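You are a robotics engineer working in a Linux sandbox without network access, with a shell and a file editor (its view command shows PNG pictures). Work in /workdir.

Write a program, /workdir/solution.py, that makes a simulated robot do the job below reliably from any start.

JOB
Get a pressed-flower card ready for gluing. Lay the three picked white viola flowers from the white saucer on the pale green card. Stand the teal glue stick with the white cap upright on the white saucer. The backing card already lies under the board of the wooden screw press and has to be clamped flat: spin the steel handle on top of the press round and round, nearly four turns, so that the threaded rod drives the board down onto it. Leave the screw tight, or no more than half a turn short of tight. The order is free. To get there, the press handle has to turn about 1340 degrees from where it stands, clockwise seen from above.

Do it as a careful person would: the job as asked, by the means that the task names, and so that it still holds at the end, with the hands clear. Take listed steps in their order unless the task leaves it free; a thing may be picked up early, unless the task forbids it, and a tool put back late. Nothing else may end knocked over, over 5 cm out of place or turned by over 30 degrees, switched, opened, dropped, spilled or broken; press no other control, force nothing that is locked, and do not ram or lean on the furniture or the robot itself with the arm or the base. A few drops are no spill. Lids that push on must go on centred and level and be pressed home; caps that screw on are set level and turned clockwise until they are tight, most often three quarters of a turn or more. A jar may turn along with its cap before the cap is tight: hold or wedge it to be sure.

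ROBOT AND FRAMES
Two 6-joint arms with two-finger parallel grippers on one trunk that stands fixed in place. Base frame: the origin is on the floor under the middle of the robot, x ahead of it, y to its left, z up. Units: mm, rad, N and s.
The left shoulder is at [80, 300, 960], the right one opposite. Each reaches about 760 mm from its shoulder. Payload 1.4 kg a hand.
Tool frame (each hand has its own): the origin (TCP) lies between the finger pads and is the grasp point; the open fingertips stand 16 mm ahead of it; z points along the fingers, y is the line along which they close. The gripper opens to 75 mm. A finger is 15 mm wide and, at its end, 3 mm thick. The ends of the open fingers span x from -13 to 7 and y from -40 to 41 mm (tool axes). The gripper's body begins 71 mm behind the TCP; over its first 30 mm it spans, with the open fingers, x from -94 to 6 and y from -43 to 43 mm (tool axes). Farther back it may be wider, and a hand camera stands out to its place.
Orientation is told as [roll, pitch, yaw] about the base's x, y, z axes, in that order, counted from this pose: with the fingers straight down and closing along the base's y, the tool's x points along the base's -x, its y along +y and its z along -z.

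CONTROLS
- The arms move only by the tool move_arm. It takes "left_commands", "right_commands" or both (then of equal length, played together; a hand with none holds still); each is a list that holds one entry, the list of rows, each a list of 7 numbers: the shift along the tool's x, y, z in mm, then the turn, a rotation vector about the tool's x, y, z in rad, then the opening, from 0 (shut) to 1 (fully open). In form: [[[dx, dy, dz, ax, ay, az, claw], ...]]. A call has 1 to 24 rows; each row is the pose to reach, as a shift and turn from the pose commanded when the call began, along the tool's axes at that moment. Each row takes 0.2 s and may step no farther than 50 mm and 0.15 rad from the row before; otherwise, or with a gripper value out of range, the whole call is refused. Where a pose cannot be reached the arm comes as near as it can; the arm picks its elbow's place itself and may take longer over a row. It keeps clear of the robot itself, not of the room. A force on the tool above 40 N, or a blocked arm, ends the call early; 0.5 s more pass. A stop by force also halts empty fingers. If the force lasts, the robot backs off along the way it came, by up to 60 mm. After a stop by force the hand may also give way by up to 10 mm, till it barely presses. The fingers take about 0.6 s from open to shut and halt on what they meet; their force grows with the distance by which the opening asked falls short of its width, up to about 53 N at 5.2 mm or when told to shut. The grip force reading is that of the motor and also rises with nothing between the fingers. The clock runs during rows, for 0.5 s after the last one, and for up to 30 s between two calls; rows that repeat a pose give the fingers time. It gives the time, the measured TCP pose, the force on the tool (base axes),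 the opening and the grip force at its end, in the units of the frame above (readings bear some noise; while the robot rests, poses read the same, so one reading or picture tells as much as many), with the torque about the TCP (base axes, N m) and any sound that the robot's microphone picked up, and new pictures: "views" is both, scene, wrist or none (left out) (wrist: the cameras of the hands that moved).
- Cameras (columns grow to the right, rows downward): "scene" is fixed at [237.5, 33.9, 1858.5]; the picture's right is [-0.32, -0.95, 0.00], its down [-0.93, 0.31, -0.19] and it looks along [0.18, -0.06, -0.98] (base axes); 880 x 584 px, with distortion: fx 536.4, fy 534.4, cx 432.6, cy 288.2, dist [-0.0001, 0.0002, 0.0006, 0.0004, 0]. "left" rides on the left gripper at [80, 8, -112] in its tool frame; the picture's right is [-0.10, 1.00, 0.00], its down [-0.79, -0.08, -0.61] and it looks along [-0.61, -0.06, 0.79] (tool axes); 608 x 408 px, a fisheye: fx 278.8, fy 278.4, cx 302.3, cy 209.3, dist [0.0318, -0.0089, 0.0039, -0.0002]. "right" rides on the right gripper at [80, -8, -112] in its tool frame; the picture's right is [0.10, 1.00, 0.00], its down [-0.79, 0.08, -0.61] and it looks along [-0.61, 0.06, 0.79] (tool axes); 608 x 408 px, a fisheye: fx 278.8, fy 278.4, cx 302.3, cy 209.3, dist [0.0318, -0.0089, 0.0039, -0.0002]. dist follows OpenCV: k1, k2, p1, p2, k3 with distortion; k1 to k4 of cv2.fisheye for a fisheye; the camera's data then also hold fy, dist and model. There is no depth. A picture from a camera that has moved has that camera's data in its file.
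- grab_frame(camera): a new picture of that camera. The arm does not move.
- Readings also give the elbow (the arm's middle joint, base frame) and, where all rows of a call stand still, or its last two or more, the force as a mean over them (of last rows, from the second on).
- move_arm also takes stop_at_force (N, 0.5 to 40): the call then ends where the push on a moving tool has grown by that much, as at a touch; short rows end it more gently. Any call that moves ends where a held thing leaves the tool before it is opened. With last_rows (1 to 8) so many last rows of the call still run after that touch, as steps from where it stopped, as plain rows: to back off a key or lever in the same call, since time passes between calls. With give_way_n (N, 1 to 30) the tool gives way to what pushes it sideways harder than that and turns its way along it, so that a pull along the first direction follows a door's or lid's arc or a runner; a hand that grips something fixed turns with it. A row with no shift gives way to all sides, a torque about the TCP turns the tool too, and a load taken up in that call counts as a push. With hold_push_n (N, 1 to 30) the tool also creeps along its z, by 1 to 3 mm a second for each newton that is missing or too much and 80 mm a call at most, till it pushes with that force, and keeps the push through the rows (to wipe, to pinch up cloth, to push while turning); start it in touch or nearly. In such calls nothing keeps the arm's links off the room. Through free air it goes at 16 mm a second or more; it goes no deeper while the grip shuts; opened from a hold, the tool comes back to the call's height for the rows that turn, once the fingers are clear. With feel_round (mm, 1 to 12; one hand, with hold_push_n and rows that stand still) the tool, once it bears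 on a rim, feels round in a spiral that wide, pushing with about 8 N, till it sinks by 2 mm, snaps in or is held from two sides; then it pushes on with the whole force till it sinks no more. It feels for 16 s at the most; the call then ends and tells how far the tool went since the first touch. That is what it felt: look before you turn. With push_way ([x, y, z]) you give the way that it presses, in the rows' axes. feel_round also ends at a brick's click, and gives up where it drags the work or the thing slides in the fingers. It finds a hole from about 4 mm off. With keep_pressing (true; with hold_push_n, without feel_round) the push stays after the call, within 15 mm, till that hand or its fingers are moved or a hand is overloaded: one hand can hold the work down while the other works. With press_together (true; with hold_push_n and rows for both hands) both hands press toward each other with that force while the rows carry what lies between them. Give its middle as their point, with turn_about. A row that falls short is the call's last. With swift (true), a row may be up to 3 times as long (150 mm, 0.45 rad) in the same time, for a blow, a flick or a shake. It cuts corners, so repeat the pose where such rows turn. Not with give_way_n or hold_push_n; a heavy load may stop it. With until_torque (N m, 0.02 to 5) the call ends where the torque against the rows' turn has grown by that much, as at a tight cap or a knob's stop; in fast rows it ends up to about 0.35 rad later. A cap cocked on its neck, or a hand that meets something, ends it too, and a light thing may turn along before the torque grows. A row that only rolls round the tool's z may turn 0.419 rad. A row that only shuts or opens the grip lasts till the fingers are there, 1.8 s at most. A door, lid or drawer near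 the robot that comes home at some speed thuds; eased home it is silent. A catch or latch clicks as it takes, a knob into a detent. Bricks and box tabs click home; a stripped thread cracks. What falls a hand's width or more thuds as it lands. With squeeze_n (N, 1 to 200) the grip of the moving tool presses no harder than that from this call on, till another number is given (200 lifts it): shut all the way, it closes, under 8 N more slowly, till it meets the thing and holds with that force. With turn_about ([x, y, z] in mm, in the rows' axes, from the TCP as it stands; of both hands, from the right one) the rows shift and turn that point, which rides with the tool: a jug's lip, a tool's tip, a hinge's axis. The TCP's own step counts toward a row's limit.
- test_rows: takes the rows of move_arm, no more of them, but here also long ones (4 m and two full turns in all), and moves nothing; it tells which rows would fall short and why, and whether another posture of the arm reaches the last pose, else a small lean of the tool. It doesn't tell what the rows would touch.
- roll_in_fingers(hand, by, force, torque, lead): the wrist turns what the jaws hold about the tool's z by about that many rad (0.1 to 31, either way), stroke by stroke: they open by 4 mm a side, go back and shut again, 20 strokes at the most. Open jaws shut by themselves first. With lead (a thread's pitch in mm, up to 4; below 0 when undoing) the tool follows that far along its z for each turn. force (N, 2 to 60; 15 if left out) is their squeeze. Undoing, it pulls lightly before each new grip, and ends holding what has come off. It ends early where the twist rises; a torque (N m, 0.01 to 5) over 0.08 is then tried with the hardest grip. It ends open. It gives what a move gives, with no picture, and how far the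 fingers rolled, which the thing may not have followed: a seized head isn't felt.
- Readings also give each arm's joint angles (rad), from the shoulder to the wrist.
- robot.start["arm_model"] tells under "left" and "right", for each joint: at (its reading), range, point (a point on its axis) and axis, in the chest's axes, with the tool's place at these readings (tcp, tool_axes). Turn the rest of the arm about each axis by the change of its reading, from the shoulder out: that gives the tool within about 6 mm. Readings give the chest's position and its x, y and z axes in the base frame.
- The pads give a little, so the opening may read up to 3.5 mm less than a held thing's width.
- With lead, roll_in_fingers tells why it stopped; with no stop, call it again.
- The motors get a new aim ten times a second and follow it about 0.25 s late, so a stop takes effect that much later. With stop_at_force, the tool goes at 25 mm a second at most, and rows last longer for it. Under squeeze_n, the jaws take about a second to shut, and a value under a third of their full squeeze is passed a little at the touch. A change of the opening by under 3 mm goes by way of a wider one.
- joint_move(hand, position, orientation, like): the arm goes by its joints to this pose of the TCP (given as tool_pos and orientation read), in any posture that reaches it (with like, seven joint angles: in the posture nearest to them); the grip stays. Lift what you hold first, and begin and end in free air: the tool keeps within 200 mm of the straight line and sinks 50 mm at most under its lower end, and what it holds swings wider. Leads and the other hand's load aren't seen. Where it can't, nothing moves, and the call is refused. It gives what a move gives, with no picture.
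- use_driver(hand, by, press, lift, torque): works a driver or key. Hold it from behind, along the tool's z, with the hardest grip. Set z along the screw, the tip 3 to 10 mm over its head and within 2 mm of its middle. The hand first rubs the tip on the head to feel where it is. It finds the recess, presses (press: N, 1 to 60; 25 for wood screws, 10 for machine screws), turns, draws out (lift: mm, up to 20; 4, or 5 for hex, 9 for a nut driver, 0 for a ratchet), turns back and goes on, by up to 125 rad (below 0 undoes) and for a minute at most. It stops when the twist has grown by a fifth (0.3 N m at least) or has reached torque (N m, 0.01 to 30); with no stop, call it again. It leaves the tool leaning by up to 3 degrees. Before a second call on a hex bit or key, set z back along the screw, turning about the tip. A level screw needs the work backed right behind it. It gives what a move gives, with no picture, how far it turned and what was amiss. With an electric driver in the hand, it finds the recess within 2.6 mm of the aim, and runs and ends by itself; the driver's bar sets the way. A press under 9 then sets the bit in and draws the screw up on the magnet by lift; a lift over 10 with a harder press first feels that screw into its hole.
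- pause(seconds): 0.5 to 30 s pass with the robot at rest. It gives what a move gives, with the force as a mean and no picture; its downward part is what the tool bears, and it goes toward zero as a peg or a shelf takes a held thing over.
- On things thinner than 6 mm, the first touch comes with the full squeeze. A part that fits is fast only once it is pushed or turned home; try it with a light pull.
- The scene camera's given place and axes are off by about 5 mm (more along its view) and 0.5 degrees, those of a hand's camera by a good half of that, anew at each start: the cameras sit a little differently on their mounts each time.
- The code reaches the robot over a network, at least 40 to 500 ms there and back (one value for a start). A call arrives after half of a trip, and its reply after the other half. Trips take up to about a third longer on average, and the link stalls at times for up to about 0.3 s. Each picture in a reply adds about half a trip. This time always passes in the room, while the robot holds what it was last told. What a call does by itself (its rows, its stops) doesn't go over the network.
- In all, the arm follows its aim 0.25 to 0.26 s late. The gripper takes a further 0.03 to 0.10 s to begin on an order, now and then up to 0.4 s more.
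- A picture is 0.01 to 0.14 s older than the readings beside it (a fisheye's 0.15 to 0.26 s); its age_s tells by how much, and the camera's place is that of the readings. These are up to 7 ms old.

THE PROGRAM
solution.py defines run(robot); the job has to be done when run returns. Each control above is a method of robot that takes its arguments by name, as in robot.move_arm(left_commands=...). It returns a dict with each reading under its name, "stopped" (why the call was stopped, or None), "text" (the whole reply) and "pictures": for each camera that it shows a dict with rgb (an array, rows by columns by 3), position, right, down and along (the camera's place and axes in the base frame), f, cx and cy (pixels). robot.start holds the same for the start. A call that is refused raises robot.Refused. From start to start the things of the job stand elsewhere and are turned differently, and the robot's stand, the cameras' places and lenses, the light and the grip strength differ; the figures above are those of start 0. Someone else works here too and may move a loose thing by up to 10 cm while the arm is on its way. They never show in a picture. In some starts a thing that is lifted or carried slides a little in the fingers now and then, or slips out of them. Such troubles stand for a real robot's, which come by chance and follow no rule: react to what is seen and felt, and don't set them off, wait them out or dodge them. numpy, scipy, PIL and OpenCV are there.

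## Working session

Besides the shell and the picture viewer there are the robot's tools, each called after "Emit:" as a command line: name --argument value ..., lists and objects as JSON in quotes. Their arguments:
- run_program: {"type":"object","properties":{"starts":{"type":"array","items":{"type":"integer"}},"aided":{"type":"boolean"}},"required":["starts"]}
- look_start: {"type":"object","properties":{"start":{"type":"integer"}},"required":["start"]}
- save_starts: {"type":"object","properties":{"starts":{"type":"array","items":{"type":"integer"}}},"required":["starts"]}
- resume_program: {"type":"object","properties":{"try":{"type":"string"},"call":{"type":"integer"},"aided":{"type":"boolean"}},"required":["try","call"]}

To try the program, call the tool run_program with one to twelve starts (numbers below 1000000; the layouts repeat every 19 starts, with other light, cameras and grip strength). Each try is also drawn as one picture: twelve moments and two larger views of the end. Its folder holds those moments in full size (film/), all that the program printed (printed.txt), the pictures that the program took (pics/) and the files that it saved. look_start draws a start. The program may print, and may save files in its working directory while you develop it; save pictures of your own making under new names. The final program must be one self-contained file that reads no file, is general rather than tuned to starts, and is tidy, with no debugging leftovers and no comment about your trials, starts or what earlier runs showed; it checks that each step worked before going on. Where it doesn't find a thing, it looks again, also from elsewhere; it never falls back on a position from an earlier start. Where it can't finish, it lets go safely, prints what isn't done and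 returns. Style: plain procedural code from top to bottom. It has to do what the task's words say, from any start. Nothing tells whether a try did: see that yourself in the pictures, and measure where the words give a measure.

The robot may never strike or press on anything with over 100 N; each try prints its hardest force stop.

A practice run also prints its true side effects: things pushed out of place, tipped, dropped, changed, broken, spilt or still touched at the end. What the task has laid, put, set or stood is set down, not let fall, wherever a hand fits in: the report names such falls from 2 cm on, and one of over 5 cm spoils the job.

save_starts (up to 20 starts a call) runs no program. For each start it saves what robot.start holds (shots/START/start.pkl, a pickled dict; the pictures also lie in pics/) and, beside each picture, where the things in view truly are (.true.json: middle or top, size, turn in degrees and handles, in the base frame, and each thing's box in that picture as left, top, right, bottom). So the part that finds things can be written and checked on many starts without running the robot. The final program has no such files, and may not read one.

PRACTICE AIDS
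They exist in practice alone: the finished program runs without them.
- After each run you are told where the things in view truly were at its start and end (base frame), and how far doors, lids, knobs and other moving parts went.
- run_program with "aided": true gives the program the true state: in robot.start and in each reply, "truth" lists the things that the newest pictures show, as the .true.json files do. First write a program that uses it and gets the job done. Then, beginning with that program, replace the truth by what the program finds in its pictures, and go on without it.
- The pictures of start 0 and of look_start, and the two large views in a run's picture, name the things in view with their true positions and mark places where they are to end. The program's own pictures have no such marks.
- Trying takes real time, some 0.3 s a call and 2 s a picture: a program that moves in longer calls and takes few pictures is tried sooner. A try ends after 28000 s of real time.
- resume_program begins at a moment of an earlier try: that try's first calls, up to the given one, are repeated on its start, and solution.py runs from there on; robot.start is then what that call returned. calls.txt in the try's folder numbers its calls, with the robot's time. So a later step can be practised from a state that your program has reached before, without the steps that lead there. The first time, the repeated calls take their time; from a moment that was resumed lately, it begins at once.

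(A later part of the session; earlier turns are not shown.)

View /workdir/runs/020_start2090/film.png

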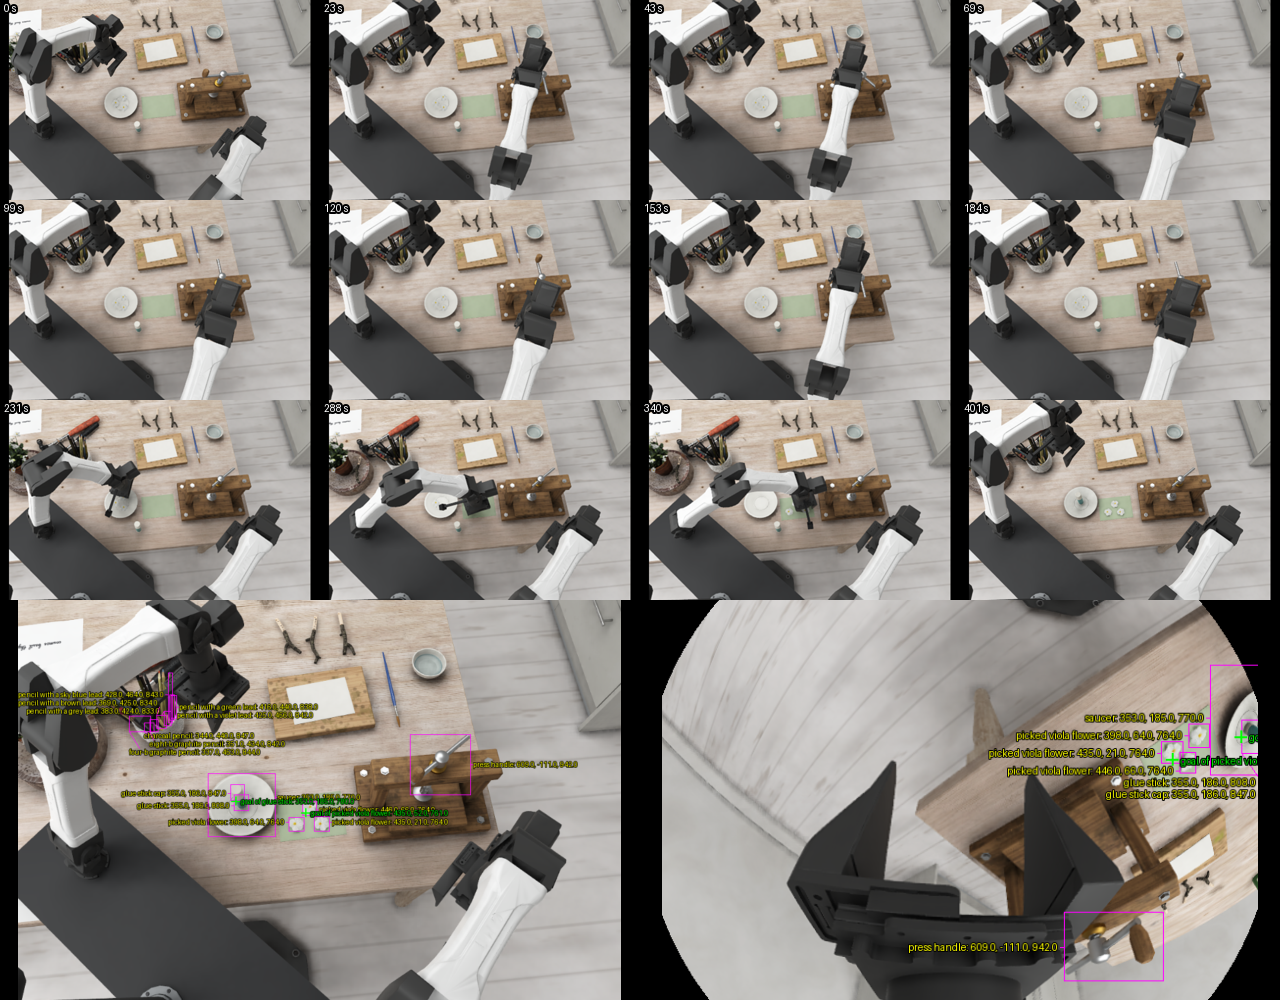

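```bash
cd /workdir/dev && cat build.sh && ./build.sh clean && wc ../solution.py && sed -n 1,420p ../solution.py
```

```text
#!/bin/bash
cd /workdir/dev
cat p0_head.py p1_see.py p2_move.py p3_table.py p4_press.py p5_run.py > clean.py
if [ "$1" = clean ]; then cp clean.py ../solution.py; else cat clean.py p9_debug.py $1 > ../solution.py; fi
python3 -m pyflakes clean.py 2>/dev/null; wc -l ../solution.py
1200 ../solution.py
 1200  7235 56959 ../solution.py
"""Get a pressed-flower card ready for gluing.

The left hand lays the three violas on the green card and stands the glue stick on the saucer.
The right hand turns the press handle, half a turn a stroke. Lengths are in mm, angles in rad.
"""
import cv2
import numpy as np
from scipy import ndimage
from scipy.optimize import least_squares
from scipy.spatial.transform import Rotation

# Sizes of the things. Heights count from the table top.
TABLE = 760.0
SAUCER_RADIUS, SAUCER_RIM, SAUCER_WELL, SAUCER_FLOOR = 74.5, 19.0, 33.0, 6.0
CARD_HALF, CARD_TOP = np.array([74.0, 52.5]), 1.0
FLOWER_RADIUS, FLOWER_EYE = 15.5, 4.0
STICK_RADIUS, STICK_LENGTH, STICK_LABEL = 12.0, 95.0, (12.0, 62.0)
PRESS_BOXES = np.array([[[-139, -89, 0], [139, 89, 20]],
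                        [[-124, -26, 150], [124, 26, 178]],
                        [[93, -24, 20], [114, 24, 150]],
                        [[-114, -24, 20], [-93, 24, 150]]], float)
BAR_HALF, BAR_START, KNOB_ARM, KNOB_SPAN = 76.0, 250.0, 68.0, (5.0, 46.0)
THREAD_LEAD = 10.0
TURN_ASKED = np.radians(1340)

# The spread of a camera's error in height and tilt: fixed, on a hand, and on a hand once measured.
SCENE_DOUBT, HAND_DOUBT, SMALL_DOUBT = (1.0, 0.001), (5.0, 0.07), (1.5, 0.015)

UP = np.array([0.0, 0.0, 1.0])
FINGERS_DOWN = np.diag([-1.0, 1.0, -1.0])
TIPS, FROM_WRIST = np.array([1.0, 0.0, 16.0]), np.array([44.0, 0.0, 210.0])
UPPER_ARM, FOREARM = 264.0, 252.2
REACH_MIDDLE, REACH_HALF = (450.0, 50.0), 400.0
TRUNK_HALF, TRUNK_TOP = (158.0, 500.0), 120.0
NO_ROOM = -10.0
TRAVEL_HEIGHT, SEARCH_HEIGHT = 125.0, 175.0
CARD_SPOTS = np.array([(x, y) for x in (-41.0, 0.0, 41.0) for y in (-19.0, 19.0)])
FLOWER_OPENING, STICK_OPENING, STICK_GRIP = 47.0, 62.0, 44.0
FLOWER_LEANS, STICK_SWINGS = (0.15, 0.3, 0.45, 0.6, 0.75), np.radians(np.arange(-90, 91, 15))
STROKE_RADIUS, STROKE_END, STROKE_RUN_UP = 58.0, np.radians(150), np.radians(45)


# ---------------------------------------------------------------- geometry

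def norm(v):
    return np.linalg.norm(v, axis=-1)


def unit(v):
    return v / (norm(v)[..., None] + 1e-12)


def wrap(angle):
    return (angle + np.pi) % (2 * np.pi) - np.pi


def turn(vector):
    return Rotation.from_rotvec(vector).as_matrix()


def turn_of(axes):
    return Rotation.from_matrix(axes).as_rotvec()


def level(angle):
    """Horizontal unit vectors at these angles."""
    return np.stack([np.cos(angle), np.sin(angle), np.zeros_like(angle)], -1)


def bearing(v):
    return np.arctan2(v[..., 1], v[..., 0])


def at_height(xy, height):
    return np.array([xy[0], xy[1], TABLE + height])


def aim(heading, lean):
    """Tool axes with the fingers leaning from straight down toward a heading, closing level."""
    return turn(heading * UP) @ turn([0, -lean, 0]) @ FINGERS_DOWN


def between(start, end, share):
    """A pose on the way from one pose to another. The heading never swings round by the robot's side."""
    swing = (wrap(bearing(end[1][:, 1]) - np.pi / 2) - wrap(bearing(start[1][:, 1]) - np.pi / 2)) * UP
    rest = turn_of((turn(swing) @ start[1]).T @ end[1])
    return start[0] + share * (end[0] - start[0]), turn(share * swing) @ start[1] @ turn(share * rest)


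# ---------------------------------------------------------------- cameras

def camera_of(picture):
    """A picture's camera model and its colours, taken relative to the picture's usual tone."""
    u, _, vt = np.linalg.svd(np.array([picture["right"], picture["down"], picture["along"]], float).T)
    tone = np.log(cv2.GaussianBlur(picture["rgb"].astype(np.float32), (0, 0), 0.7) + 12)
    some = tone[::4, ::4].reshape(-1, 3)
    some = some[some[:, 1] > np.percentile(some[:, 1], 55)]
    r, g, b = np.moveaxis(tone - np.median(some, 0).astype(np.float32), 2, 0)
    black = (np.maximum(r, g) < -0.75) & (np.abs(r - b) < 0.22)
    position = np.array(picture["position"], float)
    return dict(position=position, axes=u @ vt, pivot=position, lever=np.zeros(3),
                focus=np.array([picture["f"], picture.get("fy", picture["f"])]),
                centre=np.array([picture["cx"], picture["cy"]]),
                dist=np.array(picture.get("dist", np.zeros(5)), float),
                fisheye=picture.get("model") == "fisheye",
                red=r, white=b, warm=r - b, teal=np.minimum(g, b) - r, yellow=np.minimum(r, g) - b,
                green=np.clip(np.minimum(1.5 * (g - r) + 0.04, g - 0.5 * (r + b)), 0.02, 0.16), black=black,
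                clear=1.0 - cv2.dilate(black.astype(np.float32), np.ones((3, 3))))


def effect(error, lever):
    """The lift and the tilt that an error in height (error[0]) and tilt (error[1:]) gives at the end of a lever."""
    return (error[0] + error[1] * lever[1] - error[2] * lever[0]) * UP, turn([error[1], error[2], 0.0])


def corrected(cam, error):
    """The camera where it is if its carrier has this error."""
    lift, tilt = effect(error, cam["lever"])
    pivot = cam["pivot"] + lift
    return dict(cam, pivot=pivot, axes=tilt @ cam["axes"],
                position=pivot + tilt @ (cam["position"] - cam["pivot"]))


def lens(cam, t2):
    k = cam["dist"]
    if cam["fisheye"]:
        return 1 + t2 * (k[0] + t2 * (k[1] + t2 * (k[2] + t2 * k[3])))
    return 1 + t2 * (k[0] + t2 * (k[1] + t2 * k[4]))


def project(cam, points):
    q = (points - cam["position"]) @ cam["axes"]
    r = norm(q[..., :2]) + 1e-9
    t = np.arctan2(r, q[..., 2]) if cam["fisheye"] else r / np.maximum(q[..., 2], 1.0)
    t = np.minimum(t, 1.6)
    return q[..., :2] * (t * lens(cam, t * t) / r)[..., None] * cam["focus"] + cam["centre"]


def rays(cam, pixels):
    q = (pixels - cam["centre"]) / cam["focus"]
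    t = d = norm(q)
    for _ in range(6):
        t = d / lens(cam, t * t)
    t = (t if cam["fisheye"] else np.arctan(t))[..., None]
    return np.concatenate([unit(q) * np.sin(t), np.cos(t)], -1) @ cam["axes"].T


def on_level(cam, pixels, height):
    """Where the pixels' rays meet the level at this height over the table."""
    way = rays(cam, pixels)
    return cam["position"] + way * ((TABLE + height - cam["position"][2]) / np.minimum(way[..., 2], -1e-3))[..., None]


def sample(image, pixels):
    return ndimage.map_coordinates(image, [pixels[..., 1], pixels[..., 0]], order=1, cval=0.0)


def plan_view(cam, colour, around, reach, height, step):
    """A colour map laid out on a level grid: the grid's points, the values and where they are seen."""
    line = np.arange(-reach, reach + step, step)
    grid = at_height(around, height) + np.stack([*np.meshgrid(line, line), np.zeros((len(line),) * 2)], -1)
    pixels = project(cam, grid)
    return grid, sample(cam[colour], pixels).astype(np.float32), sample(cam["clear"], pixels) > 0.9


def silhouette(cam, bodies, shrink=1):
    """A mask of the picture that convex bodies, given by points, cover."""
    mask = np.zeros([n // shrink for n in cam["white"].shape], np.uint8)
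    for points in bodies:
        hull = cv2.convexHull((project(cam, points) * 16 / shrink).astype(np.int32))
        cv2.fillConvexPoly(mask, hull, 1, cv2.LINE_8, 4)
    return mask > 0


def fit_outline(cam, colour, outline, pose, widths, contrast, doubt, error=(0.0, 0.0, 0.0)):
    """Fit a thing's pose and the camera's error to the edges where a colour falls off outward.

    outline(pose) gives points on the thing's edges, points a little farther along these edges
    and points a little outside. doubt is the spread of the camera's error: height and tilt.
    """
    count = len(pose)
    x = np.r_[pose, error]
    prior = np.array([doubt[0], doubt[1], doubt[1]])
    for width in widths:
        view = corrected(cam, x[count:])
        here, ahead, outside = (project(view, p) for p in outline(x[:count]))
        across = unit(ahead - here)[:, ::-1] * [1, -1]
        across *= np.sign(np.sum(across * (outside - here), 1))[:, None]
        steps = np.arange(-width - 1.5, width + 1.51, 0.25)
        probes = here[:, None] + across[:, None] * steps[:, None]
        values, clear = sample(cam[colour], probes), sample(cam["clear"], probes) > 0.9
        fall = (values[:, :-10] - values[:, 10:]) * (clear[:, :-10] & clear[:, 10:])
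        steps = steps[5:-5]
        best = np.argmax(fall * (1 - 0.4 * (steps / width) ** 2), 1)
        peak = fall[np.arange(len(best)), best]
        weight = np.clip(fall - 0.6 * peak[:, None], 0, None) * (np.abs(steps - steps[best][:, None]) < 2)
        edge = here + across * (np.sum(weight * steps, 1) / (weight.sum(1) + 1e-9))[:, None]
        seen = clear.all(1) & (norm(outside - here) > 0)
        found = seen & (peak > contrast)
        if found.sum() < 15:
            return None

        def misfit(y, found=found, edge=edge, across=across, scale=max(0.5, width / 4)):
            model = project(corrected(cam, y[count:]), outline(y[:count])[0])
            return np.r_[np.arctan(np.sum((model - edge) * across, 1)[found] / scale), y[count:] / prior]

        result = least_squares(misfit, x, x_scale="jac", max_nfev=15)
        x = result.x
    good = np.sum(np.abs(result.fun[:-3]) < 1.1)
    return dict(pose=x[:count], error=x[count:], share=good / seen.sum(), extent=good / len(seen))


# ---------------------------------------------------------------- finding the things

def saucer_outline(pose):
    angles = np.linspace(0, 2 * np.pi, 120, endpoint=False)
    middle = at_height(pose, SAUCER_RIM)
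    return (middle + SAUCER_RADIUS * level(angles), middle + SAUCER_RADIUS * level(angles + 0.01),
            middle + (SAUCER_RADIUS + 2) * level(angles))


def find_saucer(cam, around, reach, doubt):
    """The saucer is a round of the right size that is whiter than what surrounds it."""
    step = 3.0
    grid, white, seen = plan_view(cam, "white", around, reach + 100, SAUCER_RIM, step)
    white = np.where(seen, cv2.GaussianBlur(white, (0, 0), 0.7), np.nan)
    rim, size = int(100 / step), len(white)

    def shifted(offset):
        column, row = rim + np.round(offset[:2] / step).astype(int)
        return white[row:row + size - 2 * rim, column:column + size - 2 * rim]

    scores = []
    for radius in SAUCER_RADIUS * np.array([0.88, 0.94, 1.0, 1.06, 1.12] if doubt[1] > 0.04 else [1.0]):
        scores.append(sum(np.nan_to_num(np.clip(shifted((radius - 7) * way) - shifted((radius + 6) * way), -0.2, 0.12))
                          for way in level(np.linspace(0, 2 * np.pi, 40, endpoint=False))))
    score = np.max(scores, 0)
    for _ in range(3):
        row, column = np.unravel_index(np.argmax(cv2.GaussianBlur(score, (0, 0), 1)), score.shape)
        fit = fit_outline(cam, "white", saucer_outline, grid[row + rim, column + rim, :2],
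                          (14, 7, 3, 2) if cam["fisheye"] else (5, 3, 2), 0.04, doubt)
        if fit and fit["share"] > 0.7 and fit["extent"] > 0.35:
            return fit
        cv2.circle(score, (int(column), int(row)), 10, -9.0, -1)
    return None


def card_point(pose, local):
    return at_height(pose, CARD_TOP) + local[..., :1] * level(pose[2]) + local[..., 1:] * level(pose[2] + np.pi / 2)


def card_outline(pose):
    line = np.linspace(-0.92, 0.92, 24)
    sides = [(side * np.eye(2)[axis], np.eye(2)[1 - axis]) for axis in (0, 1) for side in (-1, 1)]
    edge = np.concatenate([(out + line[:, None] * along) * CARD_HALF for out, along in sides])
    out, along = np.repeat(np.array(sides), len(line), 0).transpose(1, 0, 2)
    return card_point(pose, edge), card_point(pose, edge + along), card_point(pose, edge + 2 * out)


def find_card(cam, around, reach, doubt):
    """The card is a pale green oblong of the right size."""
    step = 3.0
    grid, green, seen = plan_view(cam, "green", around, reach + 100, CARD_TOP, step)
    pale = sample(cam["white"], project(cam, grid)) > -0.75
    vote = (np.clip((green - 0.055) / 0.03, -0.6, 1) * (seen & pale)).astype(np.float32)
    line = np.arange(-32, 33) * step
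    offsets = np.stack([*np.meshgrid(line, line), np.zeros((len(line),) * 2)], -1)
    best = (0.0, None)
    for yaw in np.radians(np.arange(0, 180, 5)):
        excess = np.maximum(np.abs(offsets @ level(yaw)) - CARD_HALF[0],
                            np.abs(offsets @ level(yaw + np.pi / 2)) - CARD_HALF[1])
        score = cv2.filter2D(vote, -1, ((excess < 0) - 1.0 * (np.abs(excess - 6) < 6)).astype(np.float32),
                             borderType=cv2.BORDER_CONSTANT)
        spot = np.unravel_index(np.argmax(score), score.shape)
        if score[spot] > best[0]:
            best = (score[spot], np.r_[grid[spot][:2], yaw])
    if best[0] * step ** 2 < 1.2 * np.prod(CARD_HALF):
        return None
    fit = fit_outline(cam, "green", card_outline, best[1], (14, 7, 3, 2.5) if cam["fisheye"] else (5, 3, 2.5), 0.03, doubt)
    return fit if fit and fit["share"] > (0.75 if cam["fisheye"] else 0.45) and fit["extent"] > 0.3 else None


def press_point(pose, local):
    return at_height(pose, 0.0) + local @ turn(pose[2] * UP).T


def box_edges(box, spacing=12.0):
    """Points along a box's edges, each with the edge's direction and the normals of its two faces."""
    found = []
    for axis in range(3):
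        first, second = (axis + 1) % 3, (axis + 2) % 3
        for side1, side2 in ((0, 0), (0, 1), (1, 0), (1, 1)):
            for t in np.arange(box[0, axis] + spacing / 2, box[1, axis], spacing):
                point = np.zeros(3)
                point[[axis, first, second]] = t, box[side1, first], box[side2, second]
                found.append([point, np.eye(3)[axis], (2 * side1 - 1) * np.eye(3)[first], (2 * side2 - 1) * np.eye(3)[second]])
    return np.array(found)


def press_outline(cam, pose):
    """The outline function for those edges of the press that stand free as this camera sees it."""
    eye = (cam["position"] - at_height(pose, 0.0)) @ turn(pose[2] * UP)
    point, along, face1, face2 = np.concatenate([box_edges(box) for box in PRESS_BOXES]).transpose(1, 0, 2)
    free = np.sum((eye - point) * face1, 1) * np.sum((eye - point) * face2, 1) < 0
    outside = point + 3 * (face1 + face2)
    board_room = np.array([[[-85, -75, 21], [85, 75, 80]]], float)
    for low, high in np.concatenate([PRESS_BOXES, board_room]):
        cuts = np.sort(np.array([low - eye, high - eye])[:, None] / (outside - eye + 1e-9), 0)
        free &= cuts[0].max(1) > cuts[1].min(1)
    return lambda p: [press_point(p, q[free]) for q in (point, point + along, outside)]


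def with_brown(cam):
    return dict(cam, brown=np.minimum(cam["warm"], 0.25 - cam["white"] * 0.4))


def press_cover(cam):
    """A function that tells how well the press at some pose, seen with some error, covers the dark brown."""
    vote = (np.clip((with_brown(cam)["brown"] - 0.33) / 0.1, -0.8, 1.0) * cam["clear"])[::2, ::2]
    corners = [np.array(np.meshgrid(*box.T)).reshape(3, -1).T for box in PRESS_BOXES]

    def cover(pose, error=(0.0, 0.0, 0.0)):
        mask = silhouette(corrected(cam, error), [press_point(pose, c) for c in corners], 2)
        return vote[:mask.shape[0], :mask.shape[1]][mask].sum()

    return cover


def fit_press(cam, pose, doubt, error=(0.0, 0.0, 0.0)):
    cam = with_brown(cam)
    fit = dict(pose=pose, error=error)
    for widths in ((8, 5), (3, 2)):
        outline = press_outline(corrected(cam, fit["error"]), fit["pose"])
        fit = fit_outline(cam, "brown", outline, fit["pose"], widths, 0.08, doubt, fit["error"])
        if not fit:
            return None
    return fit if fit["share"] > 0.4 else None


def find_press(cam, doubt):
    """The press is the largest dark brown thing; its shape gives its place and turn."""
    brown = cv2.morphologyEx(((cam["warm"] > 0.3) & (cam["white"] < -0.8)).astype(np.uint8), cv2.MORPH_OPEN, np.ones((3, 3)))
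    count, _, stats, middles = cv2.connectedComponentsWithStats(brown)
    cover, tried = press_cover(cam), []
    for blob in 1 + np.argsort(-stats[1:count, cv2.CC_STAT_AREA])[:2]:
        spot = on_level(cam, middles[blob], 70.0)
        pose = max((np.r_[spot[:2], yaw] for yaw in np.radians(np.arange(0, 180, 10))), key=cover)
        tried.append(climb(cover, pose, np.array([24.0, 24.0, 0.16]), 4))
    return fit_press(cam, max(tried, key=cover), doubt) if tried else None


def refind_press(cam, pose, doubt):
    """Find the press from close by, where it is roughly known and the camera's tilt is not."""
    cover = press_cover(cam)
    x = climb(lambda x: cover(x[:3], np.r_[0, x[3:]]), np.r_[pose, 0, 0], np.array([12.0, 12.0, 0.05, 0.04, 0.04]), 3)
    return fit_press(cam, x[:3], doubt, np.r_[0, x[3:]])


def climb(score, x, steps, halvings):
    """Pattern search for the highest score."""
    best = score(x)
    for _ in range(halvings):
        for _ in range(12):
            value, y = max(((score(x + d), x + d) for d in np.r_[np.diag(steps), -np.diag(steps)]), key=lambda t: t[0])
            if value <= best:
                break
            best, x = value, y
        steps = steps / 2
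    return x


def find_knob(cam, press, bar_height):
    """The bearing of the handle's wooden knob from the screw, or None."""
    angles = np.radians(np.arange(0, 360, 1.0))
    feet = at_height(press, bar_height) + KNOB_ARM * level(angles)
    side = level(bearing(feet - cam["position"]) + np.pi / 2)
    brown = with_brown(cam)["brown"]

    def tone(spots):
        points = np.array([feet + s * side + z * UP for s, z in spots])
        pixels = project(cam, points)
        clear = sample(cam["clear"], pixels)
        return np.sum(np.clip(sample(brown, pixels), 0, 0.45) * clear, 0) / (clear.sum(0) + 1.0)

    low, high = KNOB_SPAN
    inside = tone([(s, z) for s in np.linspace(-8, 8, 5) for z in np.linspace(low + 6, high - 3, 8)])
    around = tone([(s, z) for s in (-14, 14) for z in np.linspace(low + 4, high, 6)]
                  + [(s, z) for s in (-5, 0, 5) for z in (low - 5, low - 8, high + 6, high + 9)])
    score = ndimage.gaussian_filter1d(inside - around, 2, mode="wrap")
    return angles[np.argmax(score)] if score.max() > 0.15 else None


def find_flowers(cam, height_at):
    """A flower is a yellow eye or, face down, a green calyx amid white petals. height_at tells what it lies on."""
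    hue = cv2.GaussianBlur(cam["yellow"] - 2 * (cam["warm"] - cam["yellow"]), (0, 0), 1.5)
    ring = level(np.linspace(0, 2 * np.pi, 16, endpoint=False))
    peaks = np.argwhere((hue == cv2.dilate(hue, np.ones((9, 9)))) & (hue > 0.06))
    found = []
    for pixel in peaks[np.argsort(-hue[tuple(peaks.T)]), ::-1].astype(float):
        eye = on_level(cam, pixel, FLOWER_EYE + 3)
        if norm(eye - cam["position"]) > 420:
            continue
        height = height_at(eye) + FLOWER_EYE
        eye = on_level(cam, pixel, height)
        petals = project(cam, eye + np.concatenate([8.5 * ring, 11 * ring]))
        petals = petals[sample(cam["clear"], petals) > 0.9]
        if (len(petals) < 16 or np.percentile(sample(cam["yellow"], petals), 70) > 0.05
                or np.percentile(sample(cam["warm"], petals), 60) > 0.07 or np.median(sample(cam["red"], petals)) < -0.8):
            continue
        core = project(cam, eye + np.concatenate([r * ring for r in (1.0, 2.5, 4.0)]))
        rise = sample(hue, core) - np.median(sample(hue, petals))
        weight = np.clip(rise - 0.4 * rise.max(), 1e-6, None) * np.repeat([1.0, 2.5, 4.0], len(ring))
        eye = on_level(cam, weight @ core / weight.sum(), height)
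        if rise.mean() > 0.11 and all(norm(eye - other) > 14 for other in found):
            found.append(eye)
    return found


def label_match(cam, patch, foot, axis):
    """How well the label of a stick with this foot and axis fits a teal patch, from 0 to 1."""
```

```bash
cd /workdir && sed -n 420,810p solution.py
```

```text
    """How well the label of a stick with this foot and axis fits a teal patch, from 0 to 1."""
    teal, filled = patch
    side = unit(np.cross(axis, cam["position"] - foot))
    angles = np.linspace(0, np.pi, 11)[:, None]
    arc = (STICK_RADIUS - 1) * (np.cos(angles) * side + np.sin(angles) * np.cross(side, axis))
    edge = foot + np.r_[STICK_LABEL[0] * axis + arc, STICK_LABEL[1] * axis + arc[::-1]]
    model = cv2.fillPoly(np.zeros(teal.shape, np.uint8), [(project(cam, edge) * 16).astype(np.int32)], 1, cv2.LINE_8, 4) > 0
    return np.count_nonzero(model & filled) / np.count_nonzero(model & (filled | ~cam["black"]) | teal)


def teal_patches(cam):
    """The largest teal things, each as it is seen and filled in over the lettering."""
    tinted = cv2.morphologyEx(((cam["teal"] > 0.13) & ~cam["black"]).astype(np.uint8), cv2.MORPH_OPEN, np.ones((3, 3)))
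    _, numbers = cv2.connectedComponents(cv2.dilate(tinted, np.ones((5, 5))))
    strong = np.bincount(numbers[(tinted > 0) & (cam["teal"] > 0.3)], minlength=1)
    patches = []
    for number in np.argsort(-strong)[:2]:
        if strong[number] > 60:
            teal = tinted * (numbers == number)
            patches.append((teal > 0, cv2.fillConvexPoly(teal, cv2.convexHull(cv2.findNonZero(teal)), 1) > 0))
    return patches


def find_stick(cam, height_at, last_axis):
    """The glue stick's foot and axis, standing or lying, from the shape of its teal label."""
    middle = np.mean(STICK_LABEL)

    def standing(x):
        return at_height(x, height_at(x)), UP

    def lying(x):
        under = at_height(x, 0.0) + np.outer([-1, 1], [15, 25, 35, 45])[..., None] * level(x[2])
        back, front = height_at(under).max(1)
        axis = unit(level(x[2]) + (front - back) / 60 * UP)
        return at_height(x, (back + front) / 2 + STICK_RADIUS) - middle * axis, axis

    for patch in teal_patches(cam):
        pixels = np.argwhere(patch[1])[:, ::-1]
        pixel = pixels.mean(0)
        spot = on_level(cam, pixel, middle)
        if norm(spot - cam["position"]) > 450:
            continue
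        x = climb(lambda x: label_match(cam, patch, *standing(x)), spot[:2], np.array([8.0, 8.0]), 5)
        poses = [standing(x)]
        spot = on_level(cam, pixel, STICK_RADIUS + 3)
        x = max((np.r_[spot[:2], yaw] for yaw in np.arange(12) * np.pi / 12), key=lambda x: label_match(cam, patch, *lying(x)))
        x = climb(lambda x: label_match(cam, patch, *lying(x)), x, np.array([6.0, 6.0, 0.12]), 4)
        poses.append(max((lying(x), lying(x + [0, 0, np.pi])), key=lambda pose: cap_contrast(cam, *pose, last_axis)))
        # A label that the picture's edge cuts off doesn't tell whether the stick has fallen over.
        trust = 1.0 if pixels[:, 1].min() < 2 or norm(pixels - cam["centre"]).max() > 295 else 0.07
        foot, axis = max(poses, key=lambda pose: label_match(cam, patch, *pose) + trust * abs(pose[1] @ last_axis))
        match = label_match(cam, patch, foot, axis)
        if match > 0.65:
            return dict(foot=foot, axis=axis, match=match)
    return None


def cap_contrast(cam, foot, axis, last_axis):
    """How clearly the white cap's sides show where this stick has them. If they are hidden, its last axis counts."""
    side = unit(np.cross(axis, cam["position"] - foot))
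    along = foot + np.linspace(STICK_LENGTH - 15, STICK_LENGTH - 5, 9)[:, None, None, None] * axis
    pixels = project(cam, along + np.outer([-1, 1], STICK_RADIUS + np.linspace(-6, 6, 13))[..., None] * side)
    profiles = np.median(sample(cam["white"], pixels), 0)
    shown = (sample(cam["clear"], pixels) > 0.9).all((0, 2))
    return np.ptp(profiles, axis=1)[shown].mean() if shown.any() else 0.25 + 0.25 * axis @ last_axis


def mount_error(cam, place, axes):
    """How far the hand's camera sits off its stated place, in the tool's axes, from the open fingertips in its picture."""
    tips = place + np.array([[4.5, -39.5, 14.7], [4.5, 39.5, 14.7]]) @ axes.T
    _, numbers = cv2.connectedComponents(cv2.morphologyEx(cam["black"].astype(np.uint8), cv2.MORPH_OPEN, np.ones((2, 2))))
    fingers = numbers == 1 + np.argmax(np.bincount(numbers[300:, 200:400].ravel(), minlength=2)[1:])
    seen = []
    for column, row in np.round(project(cam, tips)).astype(int) - 20:
        rows, columns = np.nonzero(fingers[row:row + 45, column:column + 40])
        if len(rows) == 0 or rows.min() == 0:
            return np.zeros(3)
        seen.append([column + columns[rows <= rows.min() + 2].mean(), row + rows.min()])
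    fit = least_squares(lambda off: np.r_[(project(cam, tips - axes @ off) - seen).ravel(), off / 3], np.zeros(3))
    return fit.x if fit.cost < 6 else np.zeros(3)


# ---------------------------------------------------------------- moving the hands

def hand_of(robot, name):
    """A hand's state. place and axes are what it was last told, error is what its readings lack."""
    hand = dict(robot=robot, name=name, side=1 if name == "left" else -1, claw=1.0, lost=False,
                error=np.zeros(3), mount=np.zeros(3), shunned=[])
    note(hand, robot.start)
    hand.update(place=hand["read"], axes=hand["read_axes"], unsure=True, home=hand["read"] + 70 * UP)
    return hand


def note(hand, reply):
    name = hand["name"]
    hand.update(read=np.array(reply[name + "_tool_pos"], float), width=reply[name + "_gripper_width"],
                joints=list(reply[name + "_joint angles"]),
                read_axes=Rotation.from_euler("xyz", reply[name + "_orientation"]).as_matrix() @ FINGERS_DOWN)


def tips_at(hand):
    """Where the middle between the fingertips is."""
    lift, tilt = effect(hand["error"], hand["read_axes"] @ FROM_WRIST)
    return hand["read"] + lift + tilt @ hand["read_axes"] @ TIPS


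def lag(hand):
    """How far the soft joints leave the hand above its order."""
    return hand["read"][2] - hand["place"][2]


def order_for(hand, tips, axes):
    """The pose to ask for so that the fingertips get to this place with these axes."""
    told = effect(hand["error"], np.zeros(3))[1].T @ axes
    return tips - axes @ TIPS - effect(hand["error"], told @ FROM_WRIST)[0], told


def settle(hand):
    """Rows count from the last order, which is unsure once a call was cut short. In free air, set it anew."""
    if hand["unsure"]:
        place, axes = within_reach(hand, hand["read"], hand["read_axes"])
        orientation = Rotation.from_matrix(axes @ FINGERS_DOWN).as_euler("xyz")
        try:
            note(hand, hand["robot"].joint_move(hand=hand["name"], position=place.tolist(),
                                                orientation=orientation.tolist(), like=hand["joints"]))
        except hand["robot"].Refused:
            return
        hand.update(place=place, axes=axes, unsure=False)


def send(hand, orders, step=25.0, rest=0, **options):
    """Run through these poses in straight lines. Tells whether the hand got through them all."""
    poses = [(hand["place"], hand["axes"])]
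    for end in orders:
        start, end = poses[-1], within_reach(hand, *end)
        angle = 8 * norm(turn_of(start[1].T @ between(start, end, 1 / 8)[1]))
        count = int(np.ceil(max(norm(end[0] - start[0]) / step, angle / 0.12, 1e-6)))
        poses += [between(start, end, (row + 1) / count) for row in range(count)]
    poses = poses[1:] + poses[-1:] * rest
    for first in range(0, len(poses), 24):
        part = poses[first:first + 24]
        rows = [np.r_[(place - hand["place"]) @ hand["axes"], turn_of(hand["axes"].T @ axes), hand["claw"]].tolist()
                for place, axes in part]
        try:
            reply = hand["robot"].move_arm(**{hand["name"] + "_commands": [rows]}, **options)
        except hand["robot"].Refused:
            return False
        note(hand, reply)
        if reply["stopped"] or "out of reach" in reply["text"]:
            hand.update(place=hand["read"], axes=hand["read_axes"], unsure=True, lost="left the tool" in reply["text"])
            return False
        hand["place"], hand["axes"] = part[-1]
    return True


def move(hand, way, step=25.0):
    """Take the fingertips along a way of places and axes. An end that they don't get to is shunned from then on."""
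    arrived = send(hand, [order_for(hand, tips, axes) for tips, axes in way], step) and lag(hand) < 25
    if not arrived and not hand["lost"]:
        hand["shunned"].append((*way[-1], 30.0))
    return arrived


def nudge(hand, shift, step=12.0):
    return send(hand, [(hand["place"] + shift, hand["axes"])], step)


def rise(hand, height, step=25.0):
    """Go straight up till the fingertips are about this high over the table, if they are lower."""
    for extra in (6.0 + max(lag(hand), 0.0), 0.0, 0.0):
        lack = TABLE + height - tips_at(hand)[2]
        if lack > 4 and not hand["lost"]:
            nudge(hand, (lack + extra) * UP, step)
    return tips_at(hand)[2] > TABLE + height - 8


def over(hand, tips):
    """The place above this one at the height that the hand is told to keep."""
    return np.r_[tips[:2], tips_at(hand)[2] - lag(hand)]


def sink(hand, tips, axes, depth):
    """Come straight down on a place, and go beyond it by this depth at most.

    The last steps are small. They correct the hand sideways, and they end early
    where it lags more than it did in free air, for then it bears on something.
    """
    if not move(hand, [(over(hand, tips), axes), (tips + 16 * UP, axes)], 12):
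        return False
    free = 10.0
    while tips_at(hand)[2] > tips[2] - depth:
        miss, before = tips - tips_at(hand), hand["read"][2]
        if not nudge(hand, np.r_[0.6 * miss[:2] * (miss[2] < -5), -4.0 if miss[2] < -11 else -2.5]):
            return False
        if before - hand["read"][2] > 1.2:
            free = lag(hand)
        elif lag(hand) > free + (8.5 if miss[2] < -5 else 3.5):
            return nudge(hand, (lag(hand) - free - 2) * UP)
    return True


def park(hand, back=0.0):
    rise(hand, hand["home"][2] - TABLE - 20)
    settle(hand)
    move(hand, [(hand["home"] + [-back, 0, 0.3 * back], aim(0.0, 0.0))], 30)


def set_claw(hand, width, squeeze=20):
    hand["claw"] = width / 75.0
    send(hand, [], rest=3, squeeze_n=squeeze)
    hand["lost"] = False


def grip(hand, squeeze, least, most):
    """Shut the fingers. Tells whether they hold a thing of the right width."""
    set_claw(hand, 0, squeeze)
    return least < hand["width"] < most


def look(hand):
    """A new picture from the hand's camera."""
    reply = hand["robot"].grab_frame(camera=hand["name"])
    cam = camera_of(reply["pictures"][hand["name"]])
    if hand["width"] > 74 and not hand["mount"].any():
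        hand["mount"] = mount_error(cam, hand["read"], hand["read_axes"])
    return dict(cam, pivot=hand["read"], lever=hand["read_axes"] @ FROM_WRIST,
                position=cam["position"] + hand["read_axes"] @ hand["mount"])


def overview(robot):
    return camera_of(robot.grab_frame(camera="scene")["pictures"]["scene"])


# ---------------------------------------------------------------- reach and room

def arm_heading(hand, point):
    return bearing(point[:2] - np.array([60.0, 300.0 * hand["side"]]))


def arm_lines(hand, place, axes):
    """For an order: the arm's level heading, the way of its last link and the line from the shoulder to that link."""
    wrist = place - axes @ [43.8, 0, 166.5]
    out = level(arm_heading(hand, wrist))
    across = np.cross(UP, out)
    link = unit(axes[:, 2] - (axes[:, 2] @ across) * across)
    return out, link, wrist - 73.9 * link - [60.0, 300.0 * hand["side"], 960.0] - 20 * out


def within_reach(hand, place, axes):
    """An order, drawn back toward the shoulder if it would stretch the arm."""
    out, _, span = arm_lines(hand, place, axes)
    allowed = np.sqrt(max((UPPER_ARM + FOREARM - 7) ** 2 - span[2] ** 2, 0.0))
    return place - max(span @ out - allowed, 0.0) * out, axes


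def arm_margin(hand, tips, axes):
    """How far a pose stays from the arm's limits, in mm of reach. Below 0 it is out of reach."""
    place, axes = order_for(hand, tips, axes)
    out, link, span = arm_lines(hand, place, axes)
    across, length = np.cross(UP, out), norm(span)
    bend = np.arccos(np.clip((FOREARM ** 2 + length ** 2 - UPPER_ARM ** 2) / (2 * FOREARM * length), -1, 1))
    pitch = wrap(np.arctan2(link @ out, link[2]) - np.arctan2(span @ out, span[2]) - bend - 0.242)
    sideways = np.cross(np.cross(link, across), axes[:, 2])
    roll = np.arccos(np.clip(unit(sideways) @ axes[:, 1], -1, 1))
    joints = min(1.53 - abs(pitch), 1.3 - abs(np.arcsin(axes[:, 2] @ across)), 2.05 - roll)
    return min(UPPER_ARM + FOREARM - length, length - 200, 100 * joints)


def hand_points(hand, width):
    """Points on the hand, from the middle between its fingertips, in the tool's axes."""
    fingers = [(x, side * y, 16 - 87 * t) for t in (0, 0.07, 0.15, 0.3, 0.45, 0.6, 0.8, 1) for side in (-1, 1)
               for x in np.linspace(6, -4 - 68 * t, 3) for y in (width / 2, width / 2 + 3 + min(30 * t, 25))]
    body = [(x, y, z) for z, back in ((-71, -94), (-100, -94), (-140, -125), (-170, -125), (-200, -125))
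            for x in np.linspace(6, back, 6) for y in np.linspace(-44, 44, 5)]
    camera = [np.array([80, 8 * hand["side"], -114]) + 14 * np.array([x, y, z]) for x in (-1, 1) for y in (-1, 1) for z in (-1, 1)]
    stalk = [(x, 4 * hand["side"], -112) for x in (20, 35, 50)]
    return np.array(fingers + body + camera + stalk, float) - TIPS


def block(middle, top, radius=0.0, half=(0.0, 0.0), yaw=0.0):
    """An upright obstacle: an oblong, widened by a radius, that reaches up to a height."""
    return at_height(middle, top), turn(yaw * UP), np.array(half), radius


def gaps(points, blocks):
    """Each point's distance from the nearest of the obstacles."""
    nearest = np.full(points.shape[:-1], 1000.0)
    for top, axes, half, radius in blocks:
        local = (points - top) @ axes
        beside, above = norm(np.maximum(np.abs(local[..., :2]) - half, 0)) - radius, local[..., 2]
        outside = np.hypot(np.maximum(beside, 0), np.maximum(above, 0))
        nearest = np.minimum(nearest, outside + np.minimum(np.maximum(beside, above), 0))
    return nearest


# ---------------------------------------------------------------- keeping track of the table

def surface(things, points):
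    """The height of what lies under these points: the saucer or the table."""
    out = norm(points[..., :2] - things["saucer"])
    return np.where(out < SAUCER_RADIUS, np.interp(out, [SAUCER_WELL, SAUCER_RADIUS], [SAUCER_FLOOR, SAUCER_RIM]), CARD_TOP / 2)


def obstacles(things, without=None):
    """The things to keep clear of. The tall ones are given some extra room."""
    press, stick = things["press"], things["stick"]
    found = [block(press, 25, 8, PRESS_BOXES[0, 1, :2], press[2]), block(press, 195, 14, PRESS_BOXES[1, 1, :2], press[2]),
             block(press, 305, BAR_HALF + 16), block((0.0, 0.0), TRUNK_TOP, 0.0, TRUNK_HALF)]
    found += [block(flower, surface(things, flower) + 6, FLOWER_RADIUS) for flower in things["flowers"] if flower is not without]
    if stick and stick is not without:
        half = stick["axis"] * STICK_LENGTH / 2
        found.append(block(stick["foot"] + half, stick["foot"][2] + 2 * half[2] + 12 - TABLE, STICK_RADIUS + 10,
                           (norm(half[:2]), 0.0), bearing(half)))
    return found


def room(hand, things, tips, axes, width, blocks):
    """How much room a pose leaves to the things, the table and the arm's limits; 10 is plenty.

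    A pose counts for less where one like it has come to nothing.
    """
    local = hand_points(hand, width)
    points = tips + local @ axes.T
    aloft = points[:, 2] - TABLE - surface(things, points) - 0.1 * np.maximum(norm(local) - 40, 0)
    distrust = sum(cost for place, turned, cost in hand["shunned"]
                   if norm(tips[:2] - place[:2]) < 30 and norm(turn_of(axes.T @ turned)) < 0.25)
    return min(gaps(points, blocks).min(), arm_margin(hand, tips, axes) - 6, 12 + 1.5 * aloft.min(), 10.0) - distrust


def survey(hands):
    """Find the saucer, the card and the press from above. Failing that, draw the arms back, then use their cameras."""
    found = {}
    for back, by_hand in ((0.0, False), (0.0, False), (70.0, False), (130.0, False), (0.0, True), (130.0, True)):
        for hand in hands:
            park(hand, back)
        doubt = HAND_DOUBT if by_hand else SCENE_DOUBT
        for cam in [look(hand) for hand in hands] if by_hand else [overview(hands[0]["robot"])]:
            fits = dict(saucer=find_saucer(cam, REACH_MIDDLE, REACH_HALF, doubt),
                        card=find_card(cam, REACH_MIDDLE, REACH_HALF, doubt), press=find_press(cam, doubt))
            found.update({name: fit["pose"] for name, fit in fits.items() if fit and name not in found})
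        if len(found) == 3:
            break
    return found


def observe(hand, things):
    """Take a picture with the hand's camera and bring up to date what it shows. Gives the flowers in it."""
    cam, seen = look(hand), {}
    if norm(things["saucer"] - hand["read"][:2]) < 170:
        fit = find_saucer(corrected(cam, hand["error"]), things["saucer"], 120, HAND_DOUBT)
        if fit:
            seen["saucer"], hand["error"] = fit["pose"], hand["error"] + fit["error"]
    if norm(things["card"][:2] - hand["read"][:2]) < 130:
        fit = find_card(corrected(cam, hand["error"]), things["card"], 120, SMALL_DOUBT)
        if fit:
            if not seen and fit["extent"] > 0.5:
                hand["error"] = hand["error"] + fit["error"]
            seen["card"] = np.r_[fit["pose"][:2], things["card"][2] + wrap(2 * (fit["pose"][2] - things["card"][2])) / 2]
    cam = corrected(cam, hand["error"])
    things.update(seen)
    stick = find_stick(cam, lambda point: surface(things, point), things["stick"]["axis"] if things["stick"] else UP)
    if stick:
        seen["stick"] = things["stick"] = stick
    things["seen"] = set(seen)
    return [flower for flower in find_flowers(cam, lambda point: surface(things, point))
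            if min(norm(flower[:2] - things["saucer"]), norm(flower[:2] - things["card"][:2])) < 190]


def travel(hand, tips, axes):
    """Rise over the things on the table, cross and come down."""
    rise(hand, TRAVEL_HEIGHT - 8)
    settle(hand)
    top = np.r_[tips[:2], max(tips[2], TABLE + TRAVEL_HEIGHT)]
    top_axes = axes if arm_margin(hand, top, axes) > 0 else aim(bearing(axes[:, 1]) - np.pi / 2, 0.3)
    return move(hand, [(top, top_axes), (tips, axes)], 30)


def view_over(hand, things, spot, height=TRAVEL_HEIGHT):
    """Bring the camera over a spot and observe."""
    toward, blocks = arm_heading(hand, spot), obstacles(things)
    poses = [(at_height(spot, height) - (height * 1.25 * lean - 10) * level(toward + swing), aim(toward + swing, lean))
             for lean in (0.2, 0.3, 0.4, 0.5, 0.6) for swing in (0.0, 0.3, -0.3, 0.6, -0.6)]
    rooms = [room(hand, things, *pose, 75, blocks) for pose in poses]
    if max(rooms) > NO_ROOM:
        travel(hand, *poses[np.argmax(rooms)])
    if hand["claw"] < 1:
        set_claw(hand, 75)
    return observe(hand, things)


def view_thing(hand, things, name):
```

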